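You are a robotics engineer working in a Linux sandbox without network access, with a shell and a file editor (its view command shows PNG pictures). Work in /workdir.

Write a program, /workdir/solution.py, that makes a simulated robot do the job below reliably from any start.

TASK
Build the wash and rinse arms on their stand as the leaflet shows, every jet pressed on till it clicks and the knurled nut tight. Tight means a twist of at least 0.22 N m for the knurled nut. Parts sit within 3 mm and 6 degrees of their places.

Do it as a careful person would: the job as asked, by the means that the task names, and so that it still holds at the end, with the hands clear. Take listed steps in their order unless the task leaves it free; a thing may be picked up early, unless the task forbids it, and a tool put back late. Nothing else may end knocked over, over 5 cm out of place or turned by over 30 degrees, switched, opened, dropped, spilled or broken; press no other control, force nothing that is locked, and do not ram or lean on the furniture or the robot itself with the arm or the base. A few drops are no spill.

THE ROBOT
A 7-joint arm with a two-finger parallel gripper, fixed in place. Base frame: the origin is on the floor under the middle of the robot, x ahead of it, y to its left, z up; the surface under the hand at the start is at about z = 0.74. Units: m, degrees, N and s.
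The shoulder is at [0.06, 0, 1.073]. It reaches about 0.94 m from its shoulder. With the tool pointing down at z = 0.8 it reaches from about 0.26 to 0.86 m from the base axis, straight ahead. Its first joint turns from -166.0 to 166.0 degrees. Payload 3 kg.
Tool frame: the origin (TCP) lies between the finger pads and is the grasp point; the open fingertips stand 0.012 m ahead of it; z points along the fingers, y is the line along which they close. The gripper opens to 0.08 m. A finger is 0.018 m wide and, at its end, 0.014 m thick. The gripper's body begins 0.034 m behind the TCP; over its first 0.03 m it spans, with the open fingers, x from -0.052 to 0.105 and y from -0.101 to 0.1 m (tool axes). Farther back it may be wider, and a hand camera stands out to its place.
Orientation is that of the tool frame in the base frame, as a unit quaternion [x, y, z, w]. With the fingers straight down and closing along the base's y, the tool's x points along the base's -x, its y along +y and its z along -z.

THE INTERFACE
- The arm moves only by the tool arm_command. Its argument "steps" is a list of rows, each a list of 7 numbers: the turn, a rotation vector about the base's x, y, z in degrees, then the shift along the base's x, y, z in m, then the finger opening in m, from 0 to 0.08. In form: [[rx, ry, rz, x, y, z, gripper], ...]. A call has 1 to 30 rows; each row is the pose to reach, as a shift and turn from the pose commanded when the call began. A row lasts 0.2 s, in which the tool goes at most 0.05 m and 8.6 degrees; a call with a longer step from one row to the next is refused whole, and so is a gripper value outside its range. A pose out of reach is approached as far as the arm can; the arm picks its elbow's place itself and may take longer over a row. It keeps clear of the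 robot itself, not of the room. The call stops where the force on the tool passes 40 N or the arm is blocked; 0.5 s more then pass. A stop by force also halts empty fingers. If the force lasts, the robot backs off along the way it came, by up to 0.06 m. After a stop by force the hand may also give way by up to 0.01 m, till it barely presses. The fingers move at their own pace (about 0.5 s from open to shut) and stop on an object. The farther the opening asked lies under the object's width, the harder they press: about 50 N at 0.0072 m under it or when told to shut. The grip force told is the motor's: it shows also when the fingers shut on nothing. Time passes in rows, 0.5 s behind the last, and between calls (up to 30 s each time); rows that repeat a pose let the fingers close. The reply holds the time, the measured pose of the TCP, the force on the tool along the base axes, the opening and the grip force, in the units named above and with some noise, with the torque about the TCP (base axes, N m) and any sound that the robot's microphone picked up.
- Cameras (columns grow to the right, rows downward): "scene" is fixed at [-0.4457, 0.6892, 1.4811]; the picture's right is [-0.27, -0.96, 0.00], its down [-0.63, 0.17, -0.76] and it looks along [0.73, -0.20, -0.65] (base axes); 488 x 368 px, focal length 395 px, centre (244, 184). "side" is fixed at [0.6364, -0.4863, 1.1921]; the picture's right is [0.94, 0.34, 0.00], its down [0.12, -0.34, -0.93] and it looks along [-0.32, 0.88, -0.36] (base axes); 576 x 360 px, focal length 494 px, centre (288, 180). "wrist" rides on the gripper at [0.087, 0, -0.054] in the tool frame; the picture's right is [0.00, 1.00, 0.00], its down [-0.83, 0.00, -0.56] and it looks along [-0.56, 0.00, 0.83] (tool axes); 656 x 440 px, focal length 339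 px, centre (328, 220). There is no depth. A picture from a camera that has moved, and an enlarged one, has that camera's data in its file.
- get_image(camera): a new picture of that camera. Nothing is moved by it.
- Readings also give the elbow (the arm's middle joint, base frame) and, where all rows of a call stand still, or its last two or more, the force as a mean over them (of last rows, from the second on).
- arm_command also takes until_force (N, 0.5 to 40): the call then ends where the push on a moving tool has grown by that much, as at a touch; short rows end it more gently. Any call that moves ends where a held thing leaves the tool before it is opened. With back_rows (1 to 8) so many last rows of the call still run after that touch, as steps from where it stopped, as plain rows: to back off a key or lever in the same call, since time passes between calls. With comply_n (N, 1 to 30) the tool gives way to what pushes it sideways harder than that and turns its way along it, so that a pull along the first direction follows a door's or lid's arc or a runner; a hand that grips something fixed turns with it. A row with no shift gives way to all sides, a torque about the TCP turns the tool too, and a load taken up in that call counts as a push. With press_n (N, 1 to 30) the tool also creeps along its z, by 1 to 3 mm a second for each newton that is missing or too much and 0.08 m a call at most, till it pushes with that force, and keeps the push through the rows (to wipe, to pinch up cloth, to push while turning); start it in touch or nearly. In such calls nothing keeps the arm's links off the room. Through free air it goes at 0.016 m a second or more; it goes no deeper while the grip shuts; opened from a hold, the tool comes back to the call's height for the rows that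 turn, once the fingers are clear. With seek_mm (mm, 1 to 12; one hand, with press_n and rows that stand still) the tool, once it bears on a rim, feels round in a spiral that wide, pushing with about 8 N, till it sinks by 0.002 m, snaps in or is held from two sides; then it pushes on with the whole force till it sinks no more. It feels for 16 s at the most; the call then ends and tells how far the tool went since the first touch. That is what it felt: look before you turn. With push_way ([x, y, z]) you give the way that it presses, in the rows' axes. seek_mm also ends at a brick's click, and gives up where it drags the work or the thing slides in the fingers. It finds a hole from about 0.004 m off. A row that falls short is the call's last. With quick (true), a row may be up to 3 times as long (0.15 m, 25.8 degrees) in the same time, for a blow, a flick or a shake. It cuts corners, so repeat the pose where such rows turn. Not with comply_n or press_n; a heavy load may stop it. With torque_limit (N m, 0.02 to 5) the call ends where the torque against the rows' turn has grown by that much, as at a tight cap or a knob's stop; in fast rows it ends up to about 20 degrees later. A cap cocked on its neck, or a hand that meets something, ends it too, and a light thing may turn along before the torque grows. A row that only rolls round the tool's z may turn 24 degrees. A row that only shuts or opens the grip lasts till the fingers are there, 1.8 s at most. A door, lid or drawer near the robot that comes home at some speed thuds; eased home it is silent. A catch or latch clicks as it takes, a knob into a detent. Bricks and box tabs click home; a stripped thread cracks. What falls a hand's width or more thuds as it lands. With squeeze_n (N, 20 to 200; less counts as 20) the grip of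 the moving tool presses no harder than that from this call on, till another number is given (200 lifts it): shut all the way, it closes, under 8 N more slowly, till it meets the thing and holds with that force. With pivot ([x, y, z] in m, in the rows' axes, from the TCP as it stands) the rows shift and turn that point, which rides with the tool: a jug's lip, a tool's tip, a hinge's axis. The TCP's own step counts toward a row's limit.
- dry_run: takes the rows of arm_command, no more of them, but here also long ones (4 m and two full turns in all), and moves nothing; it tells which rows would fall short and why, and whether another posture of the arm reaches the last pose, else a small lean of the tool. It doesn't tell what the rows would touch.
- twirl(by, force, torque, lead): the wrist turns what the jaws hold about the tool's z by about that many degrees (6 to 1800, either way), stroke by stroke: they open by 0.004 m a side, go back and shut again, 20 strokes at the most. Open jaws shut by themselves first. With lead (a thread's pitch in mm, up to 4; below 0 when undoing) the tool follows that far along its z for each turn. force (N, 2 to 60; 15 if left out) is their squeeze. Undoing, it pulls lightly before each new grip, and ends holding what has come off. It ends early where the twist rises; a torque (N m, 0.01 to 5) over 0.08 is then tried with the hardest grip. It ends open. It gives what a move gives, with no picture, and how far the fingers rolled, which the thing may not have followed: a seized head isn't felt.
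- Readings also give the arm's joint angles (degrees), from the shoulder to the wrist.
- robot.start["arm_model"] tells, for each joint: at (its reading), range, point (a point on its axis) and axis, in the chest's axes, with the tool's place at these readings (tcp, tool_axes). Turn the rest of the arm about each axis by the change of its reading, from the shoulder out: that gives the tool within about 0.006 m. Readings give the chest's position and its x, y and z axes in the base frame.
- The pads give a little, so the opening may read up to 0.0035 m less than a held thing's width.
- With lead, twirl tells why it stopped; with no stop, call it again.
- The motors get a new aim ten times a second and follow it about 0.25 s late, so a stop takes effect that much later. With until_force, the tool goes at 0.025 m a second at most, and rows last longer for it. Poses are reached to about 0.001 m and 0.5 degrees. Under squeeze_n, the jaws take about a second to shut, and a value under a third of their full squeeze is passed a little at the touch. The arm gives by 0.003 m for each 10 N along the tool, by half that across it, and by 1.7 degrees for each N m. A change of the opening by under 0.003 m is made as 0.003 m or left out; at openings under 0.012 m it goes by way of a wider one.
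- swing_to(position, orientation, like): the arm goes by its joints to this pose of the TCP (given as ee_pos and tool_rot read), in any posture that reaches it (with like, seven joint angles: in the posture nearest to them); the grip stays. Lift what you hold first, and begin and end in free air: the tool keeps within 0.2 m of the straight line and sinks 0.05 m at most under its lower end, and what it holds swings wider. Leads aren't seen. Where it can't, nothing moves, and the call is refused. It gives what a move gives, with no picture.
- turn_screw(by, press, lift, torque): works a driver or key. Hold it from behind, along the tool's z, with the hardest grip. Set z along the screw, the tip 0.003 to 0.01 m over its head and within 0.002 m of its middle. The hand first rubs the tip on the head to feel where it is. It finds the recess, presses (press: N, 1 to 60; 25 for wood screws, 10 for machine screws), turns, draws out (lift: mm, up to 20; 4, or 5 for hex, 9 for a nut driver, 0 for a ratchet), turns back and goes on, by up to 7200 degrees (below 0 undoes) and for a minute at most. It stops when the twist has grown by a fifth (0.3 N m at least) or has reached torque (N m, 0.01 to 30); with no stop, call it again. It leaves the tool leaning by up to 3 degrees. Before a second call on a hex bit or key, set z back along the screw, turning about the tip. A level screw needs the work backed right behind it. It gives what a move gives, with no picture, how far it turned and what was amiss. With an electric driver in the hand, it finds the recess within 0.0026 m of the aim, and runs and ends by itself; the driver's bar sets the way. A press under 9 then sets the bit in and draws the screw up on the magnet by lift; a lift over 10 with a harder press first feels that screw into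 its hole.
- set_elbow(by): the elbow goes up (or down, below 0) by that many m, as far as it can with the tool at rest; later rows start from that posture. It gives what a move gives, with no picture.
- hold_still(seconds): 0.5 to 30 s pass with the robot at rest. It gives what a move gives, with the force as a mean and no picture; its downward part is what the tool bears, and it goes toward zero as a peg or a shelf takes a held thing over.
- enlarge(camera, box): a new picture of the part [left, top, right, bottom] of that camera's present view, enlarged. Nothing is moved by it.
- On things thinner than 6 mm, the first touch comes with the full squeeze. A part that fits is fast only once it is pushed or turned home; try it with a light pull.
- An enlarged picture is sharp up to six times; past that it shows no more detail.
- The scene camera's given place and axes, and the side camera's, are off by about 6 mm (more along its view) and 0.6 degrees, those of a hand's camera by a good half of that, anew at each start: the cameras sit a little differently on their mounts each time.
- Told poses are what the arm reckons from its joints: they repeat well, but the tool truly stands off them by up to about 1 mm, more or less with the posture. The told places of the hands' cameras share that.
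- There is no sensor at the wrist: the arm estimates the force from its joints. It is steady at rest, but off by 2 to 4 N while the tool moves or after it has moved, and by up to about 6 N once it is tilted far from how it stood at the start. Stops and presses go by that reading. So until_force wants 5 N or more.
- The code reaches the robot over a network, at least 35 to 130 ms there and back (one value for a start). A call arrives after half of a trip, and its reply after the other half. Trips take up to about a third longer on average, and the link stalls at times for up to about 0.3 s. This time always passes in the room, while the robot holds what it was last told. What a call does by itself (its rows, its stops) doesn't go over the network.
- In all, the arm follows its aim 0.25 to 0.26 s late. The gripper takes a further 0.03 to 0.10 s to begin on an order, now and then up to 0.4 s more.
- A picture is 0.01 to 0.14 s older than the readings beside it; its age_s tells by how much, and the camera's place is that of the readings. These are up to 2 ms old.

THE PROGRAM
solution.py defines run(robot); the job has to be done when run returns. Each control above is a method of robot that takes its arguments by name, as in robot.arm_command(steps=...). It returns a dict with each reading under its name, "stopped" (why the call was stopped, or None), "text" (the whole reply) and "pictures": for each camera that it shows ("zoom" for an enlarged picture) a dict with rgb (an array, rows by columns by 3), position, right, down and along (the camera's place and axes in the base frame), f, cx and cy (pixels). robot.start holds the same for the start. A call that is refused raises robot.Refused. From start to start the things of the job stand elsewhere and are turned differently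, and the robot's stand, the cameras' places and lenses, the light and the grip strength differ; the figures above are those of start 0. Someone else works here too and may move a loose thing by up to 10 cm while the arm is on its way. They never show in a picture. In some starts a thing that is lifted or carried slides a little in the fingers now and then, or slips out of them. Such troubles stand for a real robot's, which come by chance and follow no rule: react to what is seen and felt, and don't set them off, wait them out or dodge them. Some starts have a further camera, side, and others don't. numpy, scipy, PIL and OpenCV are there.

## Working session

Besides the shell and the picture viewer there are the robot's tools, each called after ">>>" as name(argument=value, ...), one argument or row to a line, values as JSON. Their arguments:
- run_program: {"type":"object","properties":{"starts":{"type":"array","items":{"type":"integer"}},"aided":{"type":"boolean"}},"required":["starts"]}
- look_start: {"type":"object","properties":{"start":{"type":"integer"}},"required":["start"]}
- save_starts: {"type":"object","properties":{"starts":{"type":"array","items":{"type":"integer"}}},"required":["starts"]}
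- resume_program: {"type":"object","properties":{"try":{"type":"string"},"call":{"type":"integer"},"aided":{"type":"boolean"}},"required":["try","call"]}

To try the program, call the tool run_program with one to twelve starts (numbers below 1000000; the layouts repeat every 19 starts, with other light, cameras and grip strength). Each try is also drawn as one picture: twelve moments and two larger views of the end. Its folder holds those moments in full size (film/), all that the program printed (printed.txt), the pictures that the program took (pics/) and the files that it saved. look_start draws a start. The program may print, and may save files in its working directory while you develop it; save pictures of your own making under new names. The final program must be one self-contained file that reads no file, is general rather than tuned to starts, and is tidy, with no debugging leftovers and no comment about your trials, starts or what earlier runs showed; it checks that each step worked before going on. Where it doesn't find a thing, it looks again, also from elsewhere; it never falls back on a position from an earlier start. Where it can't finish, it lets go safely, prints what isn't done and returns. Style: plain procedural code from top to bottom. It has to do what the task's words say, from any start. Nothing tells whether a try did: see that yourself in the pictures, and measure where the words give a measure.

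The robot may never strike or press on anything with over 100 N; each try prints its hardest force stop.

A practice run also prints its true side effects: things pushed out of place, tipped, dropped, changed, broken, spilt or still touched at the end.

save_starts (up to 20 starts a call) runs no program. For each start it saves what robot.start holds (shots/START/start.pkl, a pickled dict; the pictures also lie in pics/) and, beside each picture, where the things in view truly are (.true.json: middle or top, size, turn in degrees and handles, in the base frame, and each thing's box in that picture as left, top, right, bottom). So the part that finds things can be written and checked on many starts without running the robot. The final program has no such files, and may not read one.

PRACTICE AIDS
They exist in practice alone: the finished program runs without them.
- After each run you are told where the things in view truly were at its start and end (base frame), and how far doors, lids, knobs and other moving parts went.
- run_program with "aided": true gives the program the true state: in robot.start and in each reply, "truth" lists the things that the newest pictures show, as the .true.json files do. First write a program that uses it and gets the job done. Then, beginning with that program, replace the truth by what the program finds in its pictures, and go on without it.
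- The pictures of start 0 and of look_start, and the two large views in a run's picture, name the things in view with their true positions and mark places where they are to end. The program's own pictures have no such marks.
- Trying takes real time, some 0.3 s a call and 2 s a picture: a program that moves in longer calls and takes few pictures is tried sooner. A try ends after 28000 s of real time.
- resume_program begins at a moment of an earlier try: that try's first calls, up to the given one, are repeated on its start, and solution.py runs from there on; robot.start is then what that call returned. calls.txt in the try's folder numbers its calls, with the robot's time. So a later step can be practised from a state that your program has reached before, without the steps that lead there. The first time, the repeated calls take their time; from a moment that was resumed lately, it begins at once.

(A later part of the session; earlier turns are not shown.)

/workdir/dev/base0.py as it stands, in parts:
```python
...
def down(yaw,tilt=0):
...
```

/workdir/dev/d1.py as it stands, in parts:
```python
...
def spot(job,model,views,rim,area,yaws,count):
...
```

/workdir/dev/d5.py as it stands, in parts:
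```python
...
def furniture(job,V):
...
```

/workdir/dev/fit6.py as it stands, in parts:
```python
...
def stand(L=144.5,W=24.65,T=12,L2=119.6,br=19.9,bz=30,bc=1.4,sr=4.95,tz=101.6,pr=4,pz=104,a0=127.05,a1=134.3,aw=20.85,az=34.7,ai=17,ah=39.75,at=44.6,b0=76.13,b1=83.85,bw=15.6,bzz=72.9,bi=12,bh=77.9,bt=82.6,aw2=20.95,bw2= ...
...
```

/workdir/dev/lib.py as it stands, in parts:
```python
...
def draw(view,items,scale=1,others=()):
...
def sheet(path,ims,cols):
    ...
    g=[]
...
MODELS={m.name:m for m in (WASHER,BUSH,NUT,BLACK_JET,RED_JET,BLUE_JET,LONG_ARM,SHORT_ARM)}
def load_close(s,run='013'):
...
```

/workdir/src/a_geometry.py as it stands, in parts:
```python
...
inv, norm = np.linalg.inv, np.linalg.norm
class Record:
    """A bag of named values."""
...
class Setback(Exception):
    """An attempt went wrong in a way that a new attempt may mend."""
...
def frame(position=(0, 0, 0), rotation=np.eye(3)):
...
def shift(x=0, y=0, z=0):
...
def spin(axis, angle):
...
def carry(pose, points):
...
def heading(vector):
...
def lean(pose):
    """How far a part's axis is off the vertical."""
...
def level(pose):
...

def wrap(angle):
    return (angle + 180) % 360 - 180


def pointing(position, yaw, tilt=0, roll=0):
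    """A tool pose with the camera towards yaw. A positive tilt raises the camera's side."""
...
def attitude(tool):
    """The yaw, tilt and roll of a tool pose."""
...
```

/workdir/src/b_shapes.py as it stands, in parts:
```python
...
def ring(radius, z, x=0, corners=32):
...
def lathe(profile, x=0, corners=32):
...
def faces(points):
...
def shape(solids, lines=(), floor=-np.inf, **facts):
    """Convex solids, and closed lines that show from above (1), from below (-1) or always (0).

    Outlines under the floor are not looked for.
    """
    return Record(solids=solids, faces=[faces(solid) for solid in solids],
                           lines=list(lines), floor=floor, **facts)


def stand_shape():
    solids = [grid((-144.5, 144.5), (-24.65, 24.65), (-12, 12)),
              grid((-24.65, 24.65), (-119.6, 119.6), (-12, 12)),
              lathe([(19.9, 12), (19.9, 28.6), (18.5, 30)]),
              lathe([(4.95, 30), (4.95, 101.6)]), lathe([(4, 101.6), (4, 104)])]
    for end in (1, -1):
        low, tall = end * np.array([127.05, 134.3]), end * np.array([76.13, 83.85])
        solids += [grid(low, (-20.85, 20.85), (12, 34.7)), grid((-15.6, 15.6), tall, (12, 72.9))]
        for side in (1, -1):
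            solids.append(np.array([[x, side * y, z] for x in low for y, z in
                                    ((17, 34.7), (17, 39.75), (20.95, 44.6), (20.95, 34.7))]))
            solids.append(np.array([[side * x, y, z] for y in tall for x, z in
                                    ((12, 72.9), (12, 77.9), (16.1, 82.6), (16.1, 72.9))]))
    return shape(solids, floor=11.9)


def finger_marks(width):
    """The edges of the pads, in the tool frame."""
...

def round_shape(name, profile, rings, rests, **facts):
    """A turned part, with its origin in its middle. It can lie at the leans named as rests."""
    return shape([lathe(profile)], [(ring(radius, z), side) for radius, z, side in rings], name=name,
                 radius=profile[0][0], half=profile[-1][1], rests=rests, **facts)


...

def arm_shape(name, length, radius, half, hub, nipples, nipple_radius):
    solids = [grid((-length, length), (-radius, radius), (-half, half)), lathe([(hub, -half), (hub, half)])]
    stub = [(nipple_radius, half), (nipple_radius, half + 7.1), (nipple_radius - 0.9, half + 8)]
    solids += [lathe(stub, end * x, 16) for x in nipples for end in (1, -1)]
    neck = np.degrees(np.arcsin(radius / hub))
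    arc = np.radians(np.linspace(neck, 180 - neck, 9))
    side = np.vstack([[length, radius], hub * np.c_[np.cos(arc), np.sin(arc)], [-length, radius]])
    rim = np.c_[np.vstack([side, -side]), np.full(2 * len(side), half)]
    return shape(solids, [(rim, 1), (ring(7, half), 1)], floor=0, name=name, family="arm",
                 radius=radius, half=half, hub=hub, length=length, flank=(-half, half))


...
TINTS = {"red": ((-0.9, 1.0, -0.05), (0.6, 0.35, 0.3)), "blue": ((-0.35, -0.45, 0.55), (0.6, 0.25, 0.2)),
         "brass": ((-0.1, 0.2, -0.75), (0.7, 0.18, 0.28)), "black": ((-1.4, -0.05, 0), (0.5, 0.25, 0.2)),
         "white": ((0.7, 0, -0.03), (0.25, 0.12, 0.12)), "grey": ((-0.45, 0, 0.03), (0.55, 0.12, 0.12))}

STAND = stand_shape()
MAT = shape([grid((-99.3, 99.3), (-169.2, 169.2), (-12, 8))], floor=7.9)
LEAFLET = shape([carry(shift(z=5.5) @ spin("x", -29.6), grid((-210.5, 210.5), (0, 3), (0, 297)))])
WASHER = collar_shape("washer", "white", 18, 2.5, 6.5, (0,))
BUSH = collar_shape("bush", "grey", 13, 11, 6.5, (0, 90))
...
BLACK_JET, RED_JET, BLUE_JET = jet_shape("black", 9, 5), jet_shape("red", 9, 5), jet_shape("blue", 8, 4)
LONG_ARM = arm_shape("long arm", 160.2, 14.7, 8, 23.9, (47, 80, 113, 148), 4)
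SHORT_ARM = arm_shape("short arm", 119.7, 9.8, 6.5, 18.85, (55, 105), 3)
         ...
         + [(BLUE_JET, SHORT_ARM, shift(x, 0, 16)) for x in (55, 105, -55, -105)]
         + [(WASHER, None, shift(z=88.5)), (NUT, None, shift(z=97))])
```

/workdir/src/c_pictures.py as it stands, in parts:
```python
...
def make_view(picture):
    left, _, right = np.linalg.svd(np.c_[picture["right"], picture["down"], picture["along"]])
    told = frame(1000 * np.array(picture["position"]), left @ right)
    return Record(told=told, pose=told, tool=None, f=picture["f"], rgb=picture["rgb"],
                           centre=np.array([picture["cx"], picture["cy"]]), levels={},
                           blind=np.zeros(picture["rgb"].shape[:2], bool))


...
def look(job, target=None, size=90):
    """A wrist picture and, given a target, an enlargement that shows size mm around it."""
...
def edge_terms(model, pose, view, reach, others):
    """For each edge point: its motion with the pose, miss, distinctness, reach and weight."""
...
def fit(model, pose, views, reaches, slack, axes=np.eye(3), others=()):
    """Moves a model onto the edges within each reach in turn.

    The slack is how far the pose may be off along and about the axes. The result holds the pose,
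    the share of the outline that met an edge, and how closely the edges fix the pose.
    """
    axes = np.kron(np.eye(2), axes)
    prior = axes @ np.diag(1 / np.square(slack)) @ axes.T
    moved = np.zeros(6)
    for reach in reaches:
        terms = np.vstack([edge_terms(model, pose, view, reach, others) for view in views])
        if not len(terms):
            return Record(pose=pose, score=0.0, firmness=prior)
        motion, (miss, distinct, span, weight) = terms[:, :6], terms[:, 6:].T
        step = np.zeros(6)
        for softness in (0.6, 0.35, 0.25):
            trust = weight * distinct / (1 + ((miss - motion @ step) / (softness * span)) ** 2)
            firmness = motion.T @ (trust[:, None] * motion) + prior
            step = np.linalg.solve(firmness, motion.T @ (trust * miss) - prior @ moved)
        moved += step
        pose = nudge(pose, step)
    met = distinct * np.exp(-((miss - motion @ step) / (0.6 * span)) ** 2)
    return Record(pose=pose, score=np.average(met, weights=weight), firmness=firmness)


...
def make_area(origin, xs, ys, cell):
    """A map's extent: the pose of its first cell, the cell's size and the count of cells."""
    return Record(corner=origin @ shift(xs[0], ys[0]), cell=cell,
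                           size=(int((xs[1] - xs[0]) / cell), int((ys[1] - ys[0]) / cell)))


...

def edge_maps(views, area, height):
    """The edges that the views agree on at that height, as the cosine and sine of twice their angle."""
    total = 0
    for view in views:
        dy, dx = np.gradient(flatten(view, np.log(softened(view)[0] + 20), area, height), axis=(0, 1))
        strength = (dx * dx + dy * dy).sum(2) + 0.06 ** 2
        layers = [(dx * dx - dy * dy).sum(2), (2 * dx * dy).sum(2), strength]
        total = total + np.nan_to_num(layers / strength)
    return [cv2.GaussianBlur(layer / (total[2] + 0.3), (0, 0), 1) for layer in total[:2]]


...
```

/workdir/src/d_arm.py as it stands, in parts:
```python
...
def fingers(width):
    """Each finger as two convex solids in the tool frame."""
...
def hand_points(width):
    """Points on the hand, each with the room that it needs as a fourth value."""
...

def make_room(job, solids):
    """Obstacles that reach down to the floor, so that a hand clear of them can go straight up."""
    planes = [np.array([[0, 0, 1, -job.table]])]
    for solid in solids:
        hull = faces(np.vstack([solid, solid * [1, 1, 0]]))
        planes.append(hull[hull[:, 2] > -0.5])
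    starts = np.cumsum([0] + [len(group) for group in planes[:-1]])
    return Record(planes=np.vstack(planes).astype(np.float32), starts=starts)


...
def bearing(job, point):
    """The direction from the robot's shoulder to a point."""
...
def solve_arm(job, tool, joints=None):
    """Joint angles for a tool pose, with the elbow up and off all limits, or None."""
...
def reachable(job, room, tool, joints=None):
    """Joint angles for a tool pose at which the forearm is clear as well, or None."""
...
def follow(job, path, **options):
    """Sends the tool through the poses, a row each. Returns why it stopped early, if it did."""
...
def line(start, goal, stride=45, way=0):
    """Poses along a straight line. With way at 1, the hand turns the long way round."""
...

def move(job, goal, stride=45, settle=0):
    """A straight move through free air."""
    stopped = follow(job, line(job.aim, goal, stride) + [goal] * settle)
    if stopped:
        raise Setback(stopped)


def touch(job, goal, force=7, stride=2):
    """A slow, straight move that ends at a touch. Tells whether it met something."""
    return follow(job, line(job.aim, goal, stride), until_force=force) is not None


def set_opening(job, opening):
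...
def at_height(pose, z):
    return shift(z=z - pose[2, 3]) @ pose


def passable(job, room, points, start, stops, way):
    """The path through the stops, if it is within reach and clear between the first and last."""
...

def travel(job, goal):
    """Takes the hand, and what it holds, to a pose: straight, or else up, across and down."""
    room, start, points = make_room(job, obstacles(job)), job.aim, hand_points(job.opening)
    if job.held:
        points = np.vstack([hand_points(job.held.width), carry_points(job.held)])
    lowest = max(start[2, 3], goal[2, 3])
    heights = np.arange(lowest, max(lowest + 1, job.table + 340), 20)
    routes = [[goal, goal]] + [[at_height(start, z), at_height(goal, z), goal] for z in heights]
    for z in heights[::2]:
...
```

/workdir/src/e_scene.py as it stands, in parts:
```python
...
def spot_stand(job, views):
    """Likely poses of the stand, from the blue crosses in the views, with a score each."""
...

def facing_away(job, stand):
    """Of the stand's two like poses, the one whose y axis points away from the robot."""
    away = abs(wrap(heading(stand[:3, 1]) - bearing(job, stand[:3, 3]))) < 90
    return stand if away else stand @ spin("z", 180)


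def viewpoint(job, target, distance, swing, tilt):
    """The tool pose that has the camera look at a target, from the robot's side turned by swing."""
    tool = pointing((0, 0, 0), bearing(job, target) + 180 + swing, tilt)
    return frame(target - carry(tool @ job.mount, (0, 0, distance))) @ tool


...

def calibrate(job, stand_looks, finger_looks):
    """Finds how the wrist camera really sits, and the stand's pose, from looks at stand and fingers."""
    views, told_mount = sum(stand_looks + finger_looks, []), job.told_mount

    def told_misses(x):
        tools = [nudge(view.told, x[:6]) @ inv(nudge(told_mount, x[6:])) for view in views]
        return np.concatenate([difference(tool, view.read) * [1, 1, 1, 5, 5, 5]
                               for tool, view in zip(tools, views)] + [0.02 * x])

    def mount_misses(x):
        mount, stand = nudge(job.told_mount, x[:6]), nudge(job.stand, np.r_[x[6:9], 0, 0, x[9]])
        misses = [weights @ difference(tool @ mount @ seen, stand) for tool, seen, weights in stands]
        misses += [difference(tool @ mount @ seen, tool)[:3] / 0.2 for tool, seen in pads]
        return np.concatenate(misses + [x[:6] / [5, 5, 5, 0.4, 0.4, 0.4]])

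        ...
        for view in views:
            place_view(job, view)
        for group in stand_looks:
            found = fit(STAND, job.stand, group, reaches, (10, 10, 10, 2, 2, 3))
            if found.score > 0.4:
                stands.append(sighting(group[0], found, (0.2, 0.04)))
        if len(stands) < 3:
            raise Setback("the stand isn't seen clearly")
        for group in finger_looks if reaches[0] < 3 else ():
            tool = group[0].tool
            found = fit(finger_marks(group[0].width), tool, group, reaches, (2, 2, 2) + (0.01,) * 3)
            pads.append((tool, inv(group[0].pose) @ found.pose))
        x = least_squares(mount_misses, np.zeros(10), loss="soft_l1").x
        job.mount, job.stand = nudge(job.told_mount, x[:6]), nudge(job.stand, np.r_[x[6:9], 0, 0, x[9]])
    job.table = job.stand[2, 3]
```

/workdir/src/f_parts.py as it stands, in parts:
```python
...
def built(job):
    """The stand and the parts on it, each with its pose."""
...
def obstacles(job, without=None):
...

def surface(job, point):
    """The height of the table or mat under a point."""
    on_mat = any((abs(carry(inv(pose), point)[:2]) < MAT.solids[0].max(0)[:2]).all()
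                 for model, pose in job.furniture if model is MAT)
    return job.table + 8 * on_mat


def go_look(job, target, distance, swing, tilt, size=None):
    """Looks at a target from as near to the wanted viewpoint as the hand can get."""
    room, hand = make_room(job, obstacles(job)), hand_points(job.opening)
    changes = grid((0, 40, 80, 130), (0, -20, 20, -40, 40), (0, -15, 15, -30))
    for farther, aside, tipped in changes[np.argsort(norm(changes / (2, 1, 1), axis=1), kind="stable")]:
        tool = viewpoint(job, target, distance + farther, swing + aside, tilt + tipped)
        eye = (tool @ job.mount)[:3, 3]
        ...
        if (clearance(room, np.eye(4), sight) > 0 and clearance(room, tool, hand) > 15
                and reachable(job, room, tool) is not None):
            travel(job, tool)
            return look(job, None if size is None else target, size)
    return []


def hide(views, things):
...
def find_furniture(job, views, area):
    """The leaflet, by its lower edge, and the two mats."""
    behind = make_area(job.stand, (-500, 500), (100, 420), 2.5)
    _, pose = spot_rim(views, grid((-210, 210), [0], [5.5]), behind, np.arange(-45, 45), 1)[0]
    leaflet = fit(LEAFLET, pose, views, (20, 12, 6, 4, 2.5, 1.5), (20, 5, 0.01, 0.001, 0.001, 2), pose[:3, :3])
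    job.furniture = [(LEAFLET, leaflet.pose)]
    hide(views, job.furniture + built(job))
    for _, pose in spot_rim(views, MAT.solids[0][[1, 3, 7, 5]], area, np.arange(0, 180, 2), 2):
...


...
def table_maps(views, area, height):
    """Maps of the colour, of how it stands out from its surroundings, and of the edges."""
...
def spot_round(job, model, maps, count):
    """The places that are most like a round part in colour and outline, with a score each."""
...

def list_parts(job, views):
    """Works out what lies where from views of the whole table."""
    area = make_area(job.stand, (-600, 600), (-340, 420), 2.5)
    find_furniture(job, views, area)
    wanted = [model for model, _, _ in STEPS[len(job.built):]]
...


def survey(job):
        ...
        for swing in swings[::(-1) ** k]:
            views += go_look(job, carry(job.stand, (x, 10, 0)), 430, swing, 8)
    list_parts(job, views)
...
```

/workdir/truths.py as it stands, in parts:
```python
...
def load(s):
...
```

```bash
cd /workdir && python3 - <<'EOF'
import re
p='src/b_shapes.py'; s=open(p).read()
a=s.index('def round_shape'); b=s.index('def arm_shape')
s=s[:a]+'''def round_shape(name, colour, profile, rings, **facts):
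    """A turned part, with its origin in its middle. Rests are the leans at which it can lie."""
    radii, heights = np.transpose(profile)
    flank = heights[radii == radii.max()]
    return shape([lathe(profile)], [(ring(radius, z), side) for radius, z, side in rings], name=name,
                 tint=TINTS[colour], radius=radii.max(), half=heights.max(), flank=flank, **facts)


def jet_shape(colour, radius, socket, creased):
    rings = [(radius, -9.5, -1), (socket, -9.5, -1), (3.5, 9.5, 1), (1.55, 9.5, 1)]
    return round_shape(colour + " jet", colour, [(radius, -9.5), (radius, 3.4), (3.5, 9.5)],
                       rings + [(radius, 3.4, 0)] * creased, family="jet", rests=(0, 90, 127, 180), depth=7.5)


def collar_shape(name, colour, radius, half, chamfer, **facts):
    profile = [(radius - 0.45, -half), (radius, 0.45 - half), (radius, half - 0.45), (radius - 0.45, half)]
    rings = [(r, side * z, side) for r, z in (profile[-1], (5.5, half - chamfer)) for side in (1, -1)]
    return round_shape(name, colour, profile, rings, family="collar", **facts)


def nut_shape():
    rings = [(16.7, 8, 1), (5.4, 7.2, 1), (16.7, -3, -1), (11, -8, -1), (5.4, -7.2, -1)]
    return round_shape("nut", "brass", [(11, -8), (17, -2.7), (17, 7.6), (16.7, 8)], rings,
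                       family="nut", rests=(0, 20, 90, 180), depth=4)


'''+s[b:]
s=s.replace('''radius=radius, half=half, hub=hub, length=length, flank=(-half, half))''','''radius=radius, half=half, hub=hub, flank=(-half, half), depth=7.5)''')
a=s.index('WASHER = '); b=s.index('LONG_ARM = ')
s=s[:a]+'''PEDESTAL = shape([lathe([(10, -10), (10, -2.5)])])
WASHER = collar_shape("washer", "white", 18, 2.5, 0.9, rests=(0, 20), depth=6)
BUSH = collar_shape("bush", "grey", 13, 11, 1.45, rests=(0, 25, 90), depth=8)
NUT = nut_shape()
BLACK_JET, RED_JET = jet_shape("black", 9, 4.3, True), jet_shape("red", 9, 4.3, True)
BLUE_JET = jet_shape("blue", 7.75, 3.3, False)
'''+s[b:]
s=s.replace('(NUT, None, shift(z=97))','(NUT, None, shift(z=99))')
s=s.replace('''    return shape(solids, floor=11.9)''','''    return shape([solid - (0, 0, 0.5) for solid in solids], floor=11.4)''')
s=s.replace('''    return Record(solids=solids, faces=[faces(solid) for solid in solids],
                           lines=list(lines), floor=floor, **facts)''','''    return Record(solids=solids, faces=[faces(solid) for solid in solids], lines=lines, floor=floor, **facts)''')
open(p,'w').write(s)

p='src/a_geometry.py'; s=open(p).read()
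s=s.replace('''def wrap(angle):''','''def raised(pose, height):
    return shift(z=height) @ pose


def wrap(angle):''')
open(p,'w').write(s)

p='src/d_arm.py'; s=open(p).read()
s=s.replace('''def make_room(job, solids):''','''def part_points(model, pose):
    """Points on a part at that pose, each with the room that it needs as a fourth value."""
    points = np.vstack([solid[::len(solid) // 32 + 1] for solid in model.solids])
    points = np.vstack([points] + [model.solids[0] * (share, 1, 1) for share in np.arange(0.1, 1, 0.1)
                                   if model.family == "arm"])
    return np.c_[carry(pose, points), np.zeros(len(points))]


def make_room(job, solids):''')
a=s.index('def travel(job, goal):')
s=s[:a]+'''def route(job, goal):
    """A path for the hand and what it holds: straight, or else up, across and down. Or None."""
    final = solve_arm(job, goal)
    if final is None:
        return None
    canopy = carry(job.stand, lathe([(210, 0), (210, 106)], corners=12))
    room, start, points = make_room(job, obstacles(job) + [canopy]), job.aim, hand_points(job.opening)
    if job.held:
        points = np.vstack([hand_points(job.held.width), part_points(job.held.model, job.held.pose)])
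    lowest = max(start[2, 3], goal[2, 3])
    heights = np.arange(lowest, max(lowest + 1, job.table + 340), 20)
    routes = [[goal, goal]] + [[at_height(start, z), at_height(goal, z), goal] for z in heights]
    for z in heights[::2]:
        for outward in (bearing(job, (start + goal)[:3, 3] / 2), bearing(job, start[:3, 3])):
            inward = carry(job.arm.chest @ spin("z", outward), (520, 0, 0))
            yaw = attitude(start)[0] + outward - bearing(job, start[:3, 3])
            routes.append([at_height(start, z), at_height(pointing(inward, yaw), z), at_height(goal, z), goal])
    joints = job.reading["joint angles"]
    needed = final[0] - final[6] - joints[0] + joints[6]
    for stops in routes:
        before = start if len(stops) < 4 else stops[1]
        made = wrap(attitude(before)[0] - attitude(start)[0]) + wrap(attitude(goal)[0] - attitude(before)[0])
        path = passable(job, room, points, start, stops, int(abs(needed - made) > 180))
        if path is not None:
            return path + [goal] * 2
    return None


def travel(job, goal):
    """Takes the hand to a pose by a free way. Tells whether there was one."""
    path = route(job, goal)
    if path:
        glide(job, path)
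    return bool(path)
'''
s=s.replace('''def move(job, goal, stride=45, settle=0):
    """A straight move through free air."""
    stopped = follow(job, line(job.aim, goal, stride) + [goal] * settle)
    if stopped:
        raise Setback(stopped)
''','''def glide(job, path):
    """A move through free air."""
    stopped = follow(job, path)
    if stopped:
        raise Setback(stopped)


def move(job, goal, stride=20):
    glide(job, line(job.aim, goal, stride) + [goal])
''')
s=s.replace('def touch(job, goal, force=7, stride=2):','def touch(job, goal, force=8, stride=2):')
s=s.replace('''    return shift(z=z - pose[2, 3]) @ pose''','''    return raised(pose, z - pose[2, 3])''')
open(p,'w').write(s)

p='src/e_scene.py'; s=open(p).read()
a=s.index('def facing_away'); b=s.index('def viewpoint')
s=s[:a]+'''def facing(stand, direction):
    """Of the stand's two like poses, the one whose y axis is nearer to that direction."""
    return stand if abs(wrap(heading(stand[:3, 1]) - direction)) < 90 else stand @ spin("z", 180)


'''+s[b:]
a=s.index('def calibrate')
s=s[:a]+'''def find_pads(views):
    """The tool's pose as the pads show it."""
    tool, marks = views[0].tool, finger_marks(views[0].width)
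    fits = [fit(marks, tool @ shift(z=z), views, (1.5, 1, 0.6), (1, 1, 2, 0.01, 0.01, 0.01), tool[:3, :3])
            for z in np.arange(-9, 9.1, 1.5)]
    return max(fits, key=lambda found: found.score)


'''+s[a:]
s=s.replace('''        for group in finger_looks if reaches[0] < 3 else ():
            tool = group[0].tool
            found = fit(finger_marks(group[0].width), tool, group, reaches, (2, 2, 2) + (0.01,) * 3)
            pads.append((tool, inv(group[0].pose) @ found.pose))
''','''        for group in finger_looks if reaches[0] < 3 else ():
            found = find_pads(group)
            if found.score > 0.6:
                pads.append((group[0].tool, inv(group[0].pose) @ found.pose))
''')
s=s.replace('''misses + [x[:6] / [5, 5, 5, 0.4, 0.4, 0.4]])''','''misses + [x[:6] / [5, 5, 5, 0.4, 0.4, 0.4], [(stand[2, 3] - TABLE) / 3]])''')
s=s.rstrip()+'''


def fit_stand(job, views, guess, reaches, slack):
    others = [(part.model, guess @ part.pose) for part in job.built]
    return fit(STAND, at_height(guess, job.table), views, reaches, slack, others=others)


def search_stand(job):
    """Looks from high up, where the fixed cameras suggest and then all round, till the stand shows."""
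    cameras = [camera for camera in job.robot.start["pictures"] if camera != "wrist"]
    views = [make_view(job.robot.get_image(camera=camera)["pictures"][camera]) for camera in cameras]
    targets = [pose[:3, 3] for _, pose in spot_stand(job, views + look(job))]
    targets += [carry(spin("z", angle), (600, 0, job.table)) for angle in range(90, -91, -30)]
    for target in targets:
        tool = viewpoint(job, target, 480, 0, 8)
        joints = solve_arm(job, tool)
        if joints is None:
            continue
        move(job, at_height(job.aim, max(job.aim[2, 3], job.table + 280)), 45)
        job.reading = job.robot.swing_to(position=(tool[:3, 3] / 1000).tolist(), like=joints.tolist(),
                                         orientation=Rotation.from_matrix(tool[:3, :3]).as_quat().tolist())
        job.aim = tool
        views = look(job)
        _, guess = spot_stand(job, views)[0]
        behind = bearing(job, guess[:3, 3]) if job.stand is None else heading(job.stand[:3, 1])
        found = fit_stand(job, views, facing(guess, behind), (16, 10, 6, 3, 2), (15, 15, 10, 0.001, 0.001, 5))
        if found.score > 0.45:
            job.stand = found.pose
            return views
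    raise Setback("the stand isn't in sight")


def start_up(job):
    """Finds the stand, and calibrates the wrist camera on it and on the fingers."""
    stand_looks, finger_looks = [search_stand(job)], []
    for distance, swing, tilt in ((270, 120, -10), (250, 55, 15), (270, -10, -15), (250, -70, 15)):
        stand_looks.append(go_look(job, carry(job.stand, (0, 0, 45)), distance, swing, tilt, 150))
    for width in (25, 60):
        set_opening(job, width)
        finger_looks.append(look(job, job.aim[:3, 3], width + 15))
    calibrate(job, [group for group in stand_looks if group], finger_looks)
    job.home = job.stand


def track_stand(job, views):
    """Brings the stand's pose up to date. Tells whether it is still about where it was."""
    found = fit_stand(job, views, job.stand, (5, 3, 1.5, 1, 0.7), (3, 3, 0.4, 0.001, 0.001, 1))
    if found.score > 0.4:
        job.stand = found.pose
    return found.score > 0.4


def find_stand(job):
    """Looks whether the stand is in its place, and finds it anew if it isn't."""
    for swing in (0, 50, -50):
        if track_stand(job, go_look(job, carry(job.stand, (0, 0, 45)), 280, swing, 0, 200)):
            return
        search_stand(job)
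    raise Setback("the stand isn't seen clearly")
'''
open(p,'w').write(s)

p='src/c_pictures.py'; s=open(p).read()
s=s.replace('''terms = np.vstack([edge_terms(model, pose, view, reach, others) for view in views])''','''terms = np.vstack([np.zeros((0, 10))] + [edge_terms(model, pose, view, reach, others) for view in views])''')
s=s.replace('''    return Record(told=told, pose=told, tool=None, f=picture["f"], rgb=picture["rgb"],
                           centre=np.array([picture["cx"], picture["cy"]]), levels={},
                           blind=np.zeros(picture["rgb"].shape[:2], bool))''','''    return Record(told=told, pose=told, f=picture["f"], centre=np.array([picture["cx"], picture["cy"]]),
                  rgb=picture["rgb"], blind=np.zeros(picture["rgb"].shape[:2], bool), levels={})''')
s=s.replace('''    return Record(corner=origin @ shift(xs[0], ys[0]), cell=cell,
                           size=''','''    return Record(corner=origin @ shift(xs[0], ys[0]), cell=cell,
                  size=''')
s=s.replace('\n\n\n\n\ndef edge_maps','\n\n\ndef edge_maps')
open(p,'w').write(s)

p='src/b_shapes.py'; s=open(p).read()
s=s.replace('STAND = stand_shape()','TABLE = 740\nSTAND = stand_shape()')
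open(p,'w').write(s)

p='src/f_parts.py'; s=open(p).read()
s=s.replace('''                and reachable(job, room, tool) is not None):
            travel(job, tool)
            return''','''                and reachable(job, room, tool) is not None and travel(job, tool)):
            return''')
s=s.replace('make_area(job.stand,','make_area(job.home,').replace('carry(job.stand, (x, 10, 0))','carry(job.home, (x, 10, 0))')
s=s.replace('''    job.furniture = [(LEAFLET, leaflet.pose)]
''','''    job.furniture = [(LEAFLET, leaflet.pose)] + [thing for thing in job.furniture if thing[0] is PEDESTAL]
''').replace('hide(views, job.furniture + built(job))','hide(views, job.furniture[:1] + built(job))')
s=s.replace('''def surface(job, point):
    """The height of the table or mat under a point."""
    on_mat = any((abs(carry(inv(pose), point)[:2]) < MAT.solids[0].max(0)[:2]).all()
                 for model, pose in job.furniture if model is MAT)
    return job.table + 8 * on_mat
''','''def surface(job, points):
    """The height of the table, mat, pedestal or stand's foot under each point."""
    height = np.full(np.shape(points)[:-1], job.table)
    for model, pose in job.furniture[1:] + [(STAND, job.stand)]:
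        for solid in model.solids[:2]:
            over = (abs(carry(inv(pose), points)[..., :2]) < solid.max(0)[:2]).all(-1)
            height = np.maximum(height, over * carry(pose, solid)[:, 2].max())
    return height
''')
s=s.replace('''    list_parts(job, views)
    return views
''','''    list_parts(job, views)
''')
s=s.rstrip()+'''


def upright(model, pose):
    """The like pose of a turned part that has its y axis level and, if both ends are alike, z up."""
    if model.family == "arm":
        return pose
    if model.family == "collar" and lean(pose) > 90:
        pose = pose @ spin("x", 180)
    return frame(pose[:3, 3]) @ spin("z", heading(pose[:3, 2])) @ spin("y", lean(pose))


def first_guesses(job, part, looks):
    """Poses from which to start matching a part."""
    model, centre = part.model, part.pose[:3, 3]
    if model.family == "arm":
        return [part.pose] + [level(part.pose) @ shift(x) @ spin("x", roll) @ spin("y", pitch)
                              for x in (-5, 5) for roll in (-15, 0, 15) for pitch in (-2, 2)]
    area, spots = make_area(shift(*centre[:2], job.table), (-75, 75), (-75, 75), 1.5), [(0, centre)]
    for height in model.half + np.array((0, 4, 8, 16)):
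        maps = table_maps([group[0] for group in looks], area, height)
        spots += [(score, point + (0, 0, height)) for score, point in spot_round(job, model, maps, 4)
                  if norm((point - centre)[:2]) < 22]
    points = [max(spots, key=lambda spot: spot[0])[1]]
    points += [np.r_[points[0][:2], surface(job, points[0]) + model.half], centre]
    points = [point for k, point in enumerate(points) if all(norm(point - other) > 3 for other in points[:k])]
    return [frame(point) @ spin("z", yaw) @ spin("y", rest) for point in points for rest in model.rests
            for yaw in range(0, 360, 36 if 30 < rest < 180 else 90 if rest % 180 else 360)]


def match_part(job, part, looks):
    """The best match for a part in close views, and how far it leads a match that lies otherwise."""
    model, arm = part.model, part.model.family == "arm"
    views = sum(looks, []) if arm else [group[1] for group in looks]
    mats = [thing for thing in job.furniture if thing[0] is MAT]
    fits = [fit(model, guess, views, (5, 3.5, 2.2), (5, 5, 5, 15, 15, 15))
            for guess in first_guesses(job, part, looks)]
    fits = [fit(model, found.pose, views, (2, 1.5, 1, 0.7), (2, 2, 2, 10, 10, 10), others=mats)
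            for found in sorted(fits, key=lambda found: -found.score)[:8]]
    for found in fits:
        found.pose = upright(model, found.pose)
        points = part_points(model, found.pose)[:, :3]
        gap = np.min(points[:, 2] - surface(job, points))
        found.score -= 0.03 * np.clip(abs(gap) - 1.5, 0, 4) * (model is not WASHER)
    best = max(fits, key=lambda found: found.score)
    rivals = [found.score for found in fits if found.pose[:3, 2] @ best.pose[:3, 2] < 0.94
              and (model.family != "collar" or found.pose[:3, 2] @ best.pose[:3, 2] > -0.94)]
    return best, best.score - max(rivals, default=0)


def examine(job, part):
    """Finds a loose part's exact pose from close by."""
    distance, size = (260, 170) if part.model.family == "arm" else (180, 70)
    looks, found = [], None
    for swing, tilt in ((-50, -10), (50, 5), (130, 0), (-130, 0), (0, 20)):
        group = go_look(job, part.pose[:3, 3], distance, swing + 7 * (job.surveys % 3), tilt, size)
        looks += [group] * bool(group)
        if group and len(looks) > 1:
            found, lead = match_part(job, part, looks)
            if found.score > 0.4 and lead > 0.08 or found.score < 0.2 and len(looks) > 2:
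                break
    if not found or found.score < 0.3:
        job.barren.append((part.model, part.pose[:3, 3]))
        raise Setback(f"no {part.model.name} lies where one was seen")
    part.pose, part.exact = found.pose, True
'''
open(p,'w').write(s)
EOF
cat > dev/f3.py <<'EOF'
from lib import *
sel=eval(sys.argv[2]) if len(sys.argv)>2 else (0,1)
for s in eval(sys.argv[1]):
    job,log=load_close(s); T=truths.load(s); t0=time.time(); row=[]
    job.stand=raised(job.stand,.5); job.table+=.5; job.furniture=[(m,raised(p,.5)) for m,p in job.furniture]
    for i,(n,p,sc,L) in enumerate(log['parts']):
        m=MODELS[n]; L=[L[k] for k in sel if k<len(L) and L[k]]
        if len(L)<2: row.append(n+' few'); continue
        f,lead=match_part(job,Record(model=m,pose=p),L)
        d=[norm(1000*np.array(t['centre'])-f.pose[:3,3]) for t in T]; k=np.argmin(d)
        tr='d%.1f t%d'%(d[k],T[k]['tilt']) if d[k]<15 else '-'
        pts=part_points(m,f.pose)[:,:3]
        row.append('%s %.2f+%.2f t%.0f g%.1f (%s)'%(n[:5],f.score,lead,lean(f.pose),np.min(pts[:,2]-surface(job,pts)),tr))
        for g in L:
            for v in g: v.levels={}
    print(s,round(time.time()-t0),'s\n  '+'\n  '.join(' | '.join(row[k:k+5]) for k in range(0,len(row),5)))
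EOF
cd dev; export OMP_NUM_THREADS=1; (python3 f3.py 0,4, > ../tmp/fa.txt &  python3 f3.py 11,12,16 > ../tmp/fb.txt; wait); cat ../tmp/fa.txt ../tmp/fb.txt
```

```text
0 8 s
  long  0.56+0.56 t4 g-2.8 (d5.5 t0) | short 0.60+0.60 t7 g-0.7 (d5.7 t7) | red j 0.76+0.23 t1 g-0.6 (d0.6 t0) | red j 0.82+0.25 t1 g0.0 (d0.9 t0) | blue  0.89+0.44 t90 g-0.1 (-)
  blue  0.82+0.50 t91 g0.1 (-) | blue  0.84+0.43 t90 g-0.3 (d1.2 t90) | blue  0.81+0.54 t90 g-0.0 (d0.8 t90) | nut 0.56+0.17 t24 g-0.2 (-) | black 0.83+0.24 t0 g0.3 (d1.0 t0)
  black 0.86+0.55 t132 g-0.3 (d0.8 t132) | black 0.78+0.23 t0 g0.1 (d0.8 t0) | black 0.77+0.22 t0 g0.3 (d0.9 t0) | black 0.80+0.21 t0 g0.2 (d0.4 t0) | black 0.76+0.38 t90 g-0.4 (d1.0 t90)
  washe 0.75+0.75 t1 g7.6 (d0.4 t0) | washe 0.75+0.75 t1 g7.7 (d0.6 t0) | bush 0.34+0.15 t6 g-4.3 (d4.3 t0)
4 8 s
  long  0.64+0.64 t1 g-1.2 (d5.8 t0) | short 0.60+0.60 t1 g-1.9 (d4.5 t0) | red j 0.77+0.24 t1 g0.0 (d1.5 t0) | red j 0.68+0.20 t0 g0.3 (d1.1 t0) | blue  0.88+0.38 t90 g0.3 (-)
  blue  0.80+0.49 t90 g0.2 (d1.0 t90) | blue  0.81+0.57 t123 g-0.1 (d0.9 t125) | blue  0.83+0.51 t91 g0.3 (-) | nut 0.53+0.20 t1 g0.1 (-) | black 0.81+0.24 t0 g0.5 (d0.8 t0)
  black 0.65+0.19 t1 g0.4 (d0.9 t0) | black 0.81+0.24 t0 g0.5 (d1.5 t0) | black 0.81+0.23 t0 g0.3 (d0.5 t0) | black 0.81+0.23 t0 g0.5 (d1.2 t0) | black 0.71+0.33 t90 g-0.1 (d1.5 t90)
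  washe 0.74+0.74 t1 g8.1 (d1.8 t0) | washe 0.76+0.44 t0 g8.0 (d1.2 t0) | bush 0.20+0.02 t85 g2.9 (d11.7 t24)
11 9 s
  long  0.61+0.61 t0 g-1.9 (d5.9 t0) | short 0.71+0.71 t12 g-0.4 (d4.6 t10) | red j 0.65+0.24 t1 g-0.7 (d1.0 t0) | red j 0.61+0.30 t3 g-1.1 (d1.2 t0) | blue  0.85+0.50 t91 g0.1 (d1.0 t90)
  blue  0.75+0.37 t89 g-0.1 (-) | blue  0.83+0.39 t90 g0.3 (-) | blue  0.90+0.51 t90 g0.4 (d0.9 t90) | nut 0.53+0.14 t8 g0.0 (-) | black 0.78+0.25 t0 g-0.3 (d1.2 t0)
  black 0.72+0.24 t1 g-0.2 (d0.9 t0) | black 0.80+0.25 t0 g-0.1 (d0.7 t0) | black 0.77+0.25 t0 g-0.2 (d1.0 t0) | black 0.69+0.22 t1 g-0.0 (d1.1 t0) | black 0.67+0.20 t1 g0.1 (d1.0 t0)
  washe 0.76+0.76 t1 g7.3 (d0.6 t0) | washe 0.71+0.71 t2 g7.4 (d0.8 t0) | bush 0.38+0.14 t84 g-3.4 (d1.5 t0)
12 8 s
  long  0.58+0.58 t1 g-2.2 (d4.8 t0) | short 0.62+0.62 t1 g-1.6 (d3.7 t0) | red j 0.88+0.27 t0 g0.2 (d1.2 t0) | red j 0.83+0.25 t1 g0.5 (d1.5 t0) | blue  0.88+0.54 t90 g0.1 (d0.3 t90)
  blue  0.86+0.86 t90 g0.4 (d0.6 t90) | blue  0.87+0.54 t90 g0.1 (-) | blue  0.87+0.54 t90 g-0.2 (-) | nut 0.54+0.20 t1 g-0.2 (-) | black 0.83+0.27 t0 g0.1 (d1.0 t0)
  black 0.85+0.26 t0 g-0.1 (d0.8 t0) | black 0.85+0.26 t0 g-0.1 (d0.8 t0) | black 0.84+0.22 t0 g0.0 (d1.0 t0) | black 0.84+0.21 t0 g-0.2 (d0.7 t0) | black 0.84+0.51 t90 g-0.5 (d0.4 t90)
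  washe 0.72+0.72 t1 g7.8 (d1.2 t0) | washe 0.70+0.70 t1 g7.8 (d1.2 t0) | bush 0.23+0.03 t88 g-7.6 (-)
16 8 s
  long  0.59+0.59 t1 g-1.6 (d4.9 t0) | short 0.68+0.68 t1 g-1.4 (d4.3 t0) | red j 0.86+0.28 t0 g0.0 (d1.4 t0) | red j 0.82+0.31 t180 g0.1 (d0.7 t180) | blue  0.86+0.42 t90 g0.0 (-)
  blue  0.91+0.36 t90 g0.2 (d1.0 t90) | blue  0.87+0.57 t90 g0.3 (-) | blue  0.81+0.42 t91 g-0.3 (d0.9 t90) | nut 0.56+0.20 t0 g-0.3 (-) | black 0.84+0.25 t0 g-0.0 (d1.1 t0)
  black 0.84+0.25 t0 g-0.2 (d0.4 t0) | black 0.74+0.41 t132 g-0.1 (d0.9 t132) | black 0.83+0.24 t0 g0.6 (d1.5 t0) | black 0.81+0.24 t0 g0.0 (d0.9 t0) | black 0.84+0.24 t0 g0.1 (d0.7 t0)
  washe 0.80+0.80 t0 g8.0 (d0.9 t0) | washe 0.79+0.79 t0 g7.6 (d0.8 t0) | bush 0.75+0.39 t2 g-0.6 (d0.9 t0)
```

```bash
cd /workdir/dev && cat > f4.py <<'EOF'
from lib import *
ims=[]
for s in (0,4,11,12):
    job,log=load_close(s); T=truths.load(s)
    for i,(n,p,sc,L) in enumerate(log['parts']):
        if n!='bush': continue
        t=[1000*np.array(t['centre']) for t in T if 'bush' in t['name']][0]
        L=L[:2]; G=first_guesses(job,Record(model=BUSH,pose=p),L)
        print(s,'survey',p[:3,3]-t,round(sc,3),{tuple((g[:3,3]-t).round(1).tolist()) for g in G})
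        f,lead=match_part(job,Record(model=BUSH,pose=p),L)
        ims+=[draw(g[1],[(BUSH,f.pose)])[:,108:548] for g in L]
for s in (4,):
    job,log=load_close(s)
    for i in (0,1):
        n,p,sc,L=log['parts'][i]; f,lead=match_part(job,Record(model=MODELS[n],pose=p),L[:2])
        ims+=[draw(g[1],[(MODELS[n],f.pose)],2)[220:660,436:876] for g in L[:2]]
sheet('../tmp/a.png',ims,4)
EOF
python3 f4.py
```

```text
0 survey [-2.68  0.29 -8.89] 0.161 {(-2.7, 0.3, -8.9), (-2.7, 4.8, -8.9)}
4 survey [-3.39 -3.26 -5.26] 0.073 {(-3.4, -3.3, -5.3), (-12.4, 2.7, -5.3)}
11 survey [-8.44 -2.64 -1.14] 0.109 {(-8.4, -2.6, -1.1), (-6.9, 3.4, -1.1)}
12 survey [-4.41 -7.7  -1.2 ] 0.105 {(-5.9, -1.7, -1.2), (-4.4, -7.7, -1.2)}
```

View /workdir/tmp/a.png

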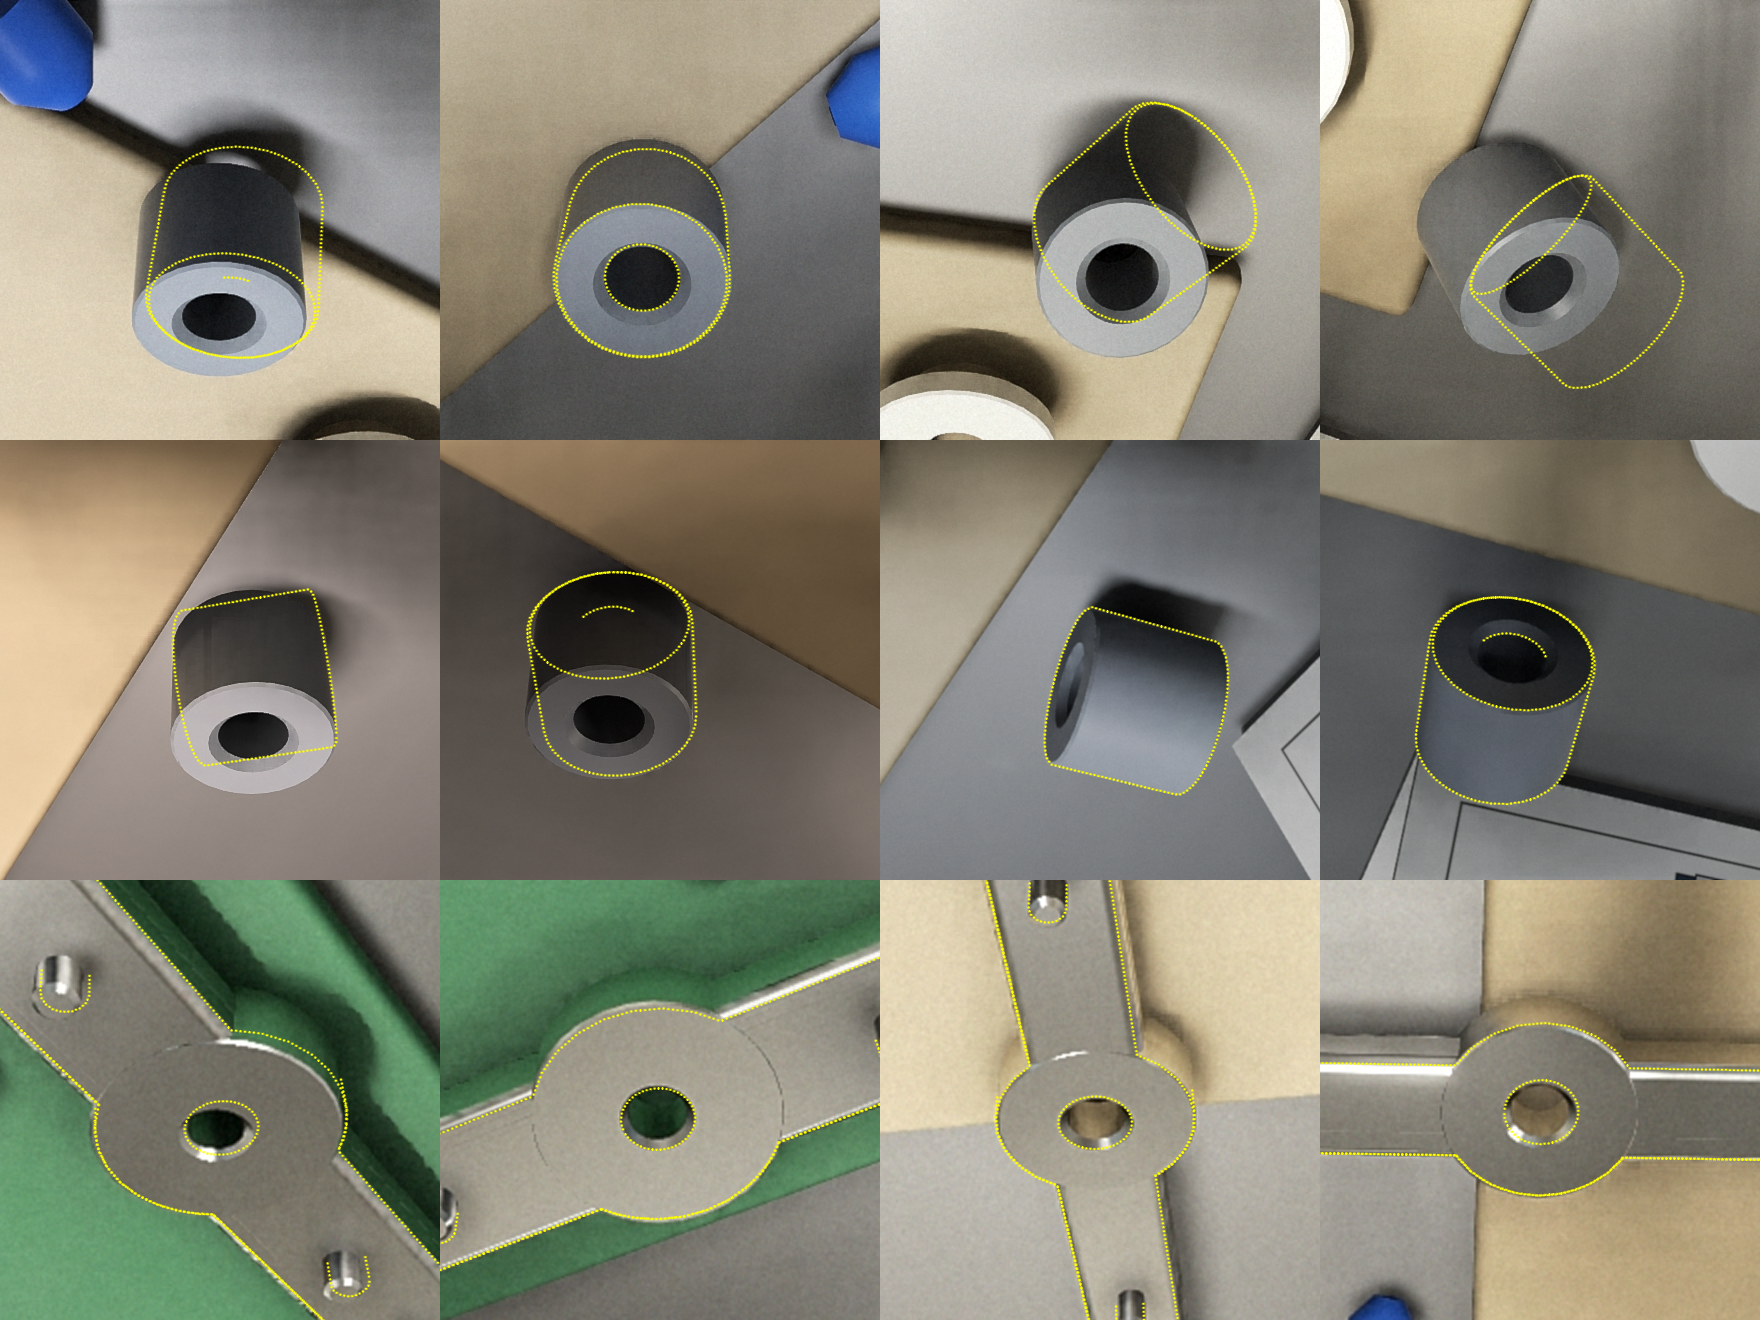

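```bash
cd /workdir && ls runs/009_start13 runs/010_start13 | head -70 | tr '\n' ' '; python3 mont.py tmp/a.png 3 0.8 $(ls runs/009_start13/*_wrist.png | sed -n '1,60p' | grep -E '(1[0-9]|2[0-9]).*' | head -9)
```

```text
runs/009_start13: 20c_j_side.png 20c_j_wrist.png 21c_j_side.png 21c_j_wrist.png 22c_j_side.png 22c_j_wrist.png 30_b_side.png 30_b_wrist.png 31_b_side.png 31_b_wrist.png 32_b_side.png 32_b_wrist.png 34_b_side.png 34_b_wrist.png 40_l_side.png 40_l_wrist.png 41_l_side.png 41_l_wrist.png 42_l_side.png 42_l_wrist.png 44_l_side.png 44_l_wrist.png 50_w_side.png 50_w_wrist.png 52_w_side.png 52_w_wrist.png 60_n1.png 60_n3.png 61_n_side.png 61_n_wrist.png 62_n_side.png 62_n_wrist.png 63_n_side.png 63_n_wrist.png calls.txt film film.png log.pkl pics printed.txt solution.py  runs/010_start13: 70_n_side.png 70_n_wrist.png 71_n_side.png 71_n_wrist.png 72_n_side.png 72_n_wrist.png 73_n_side.png 73_n_wrist.png 74_n_side.png 74_n_wrist.png 75_n_side.png 75_n_wrist.png calls.txt film film.png log.pkl pics printed.txt solution.py 
```

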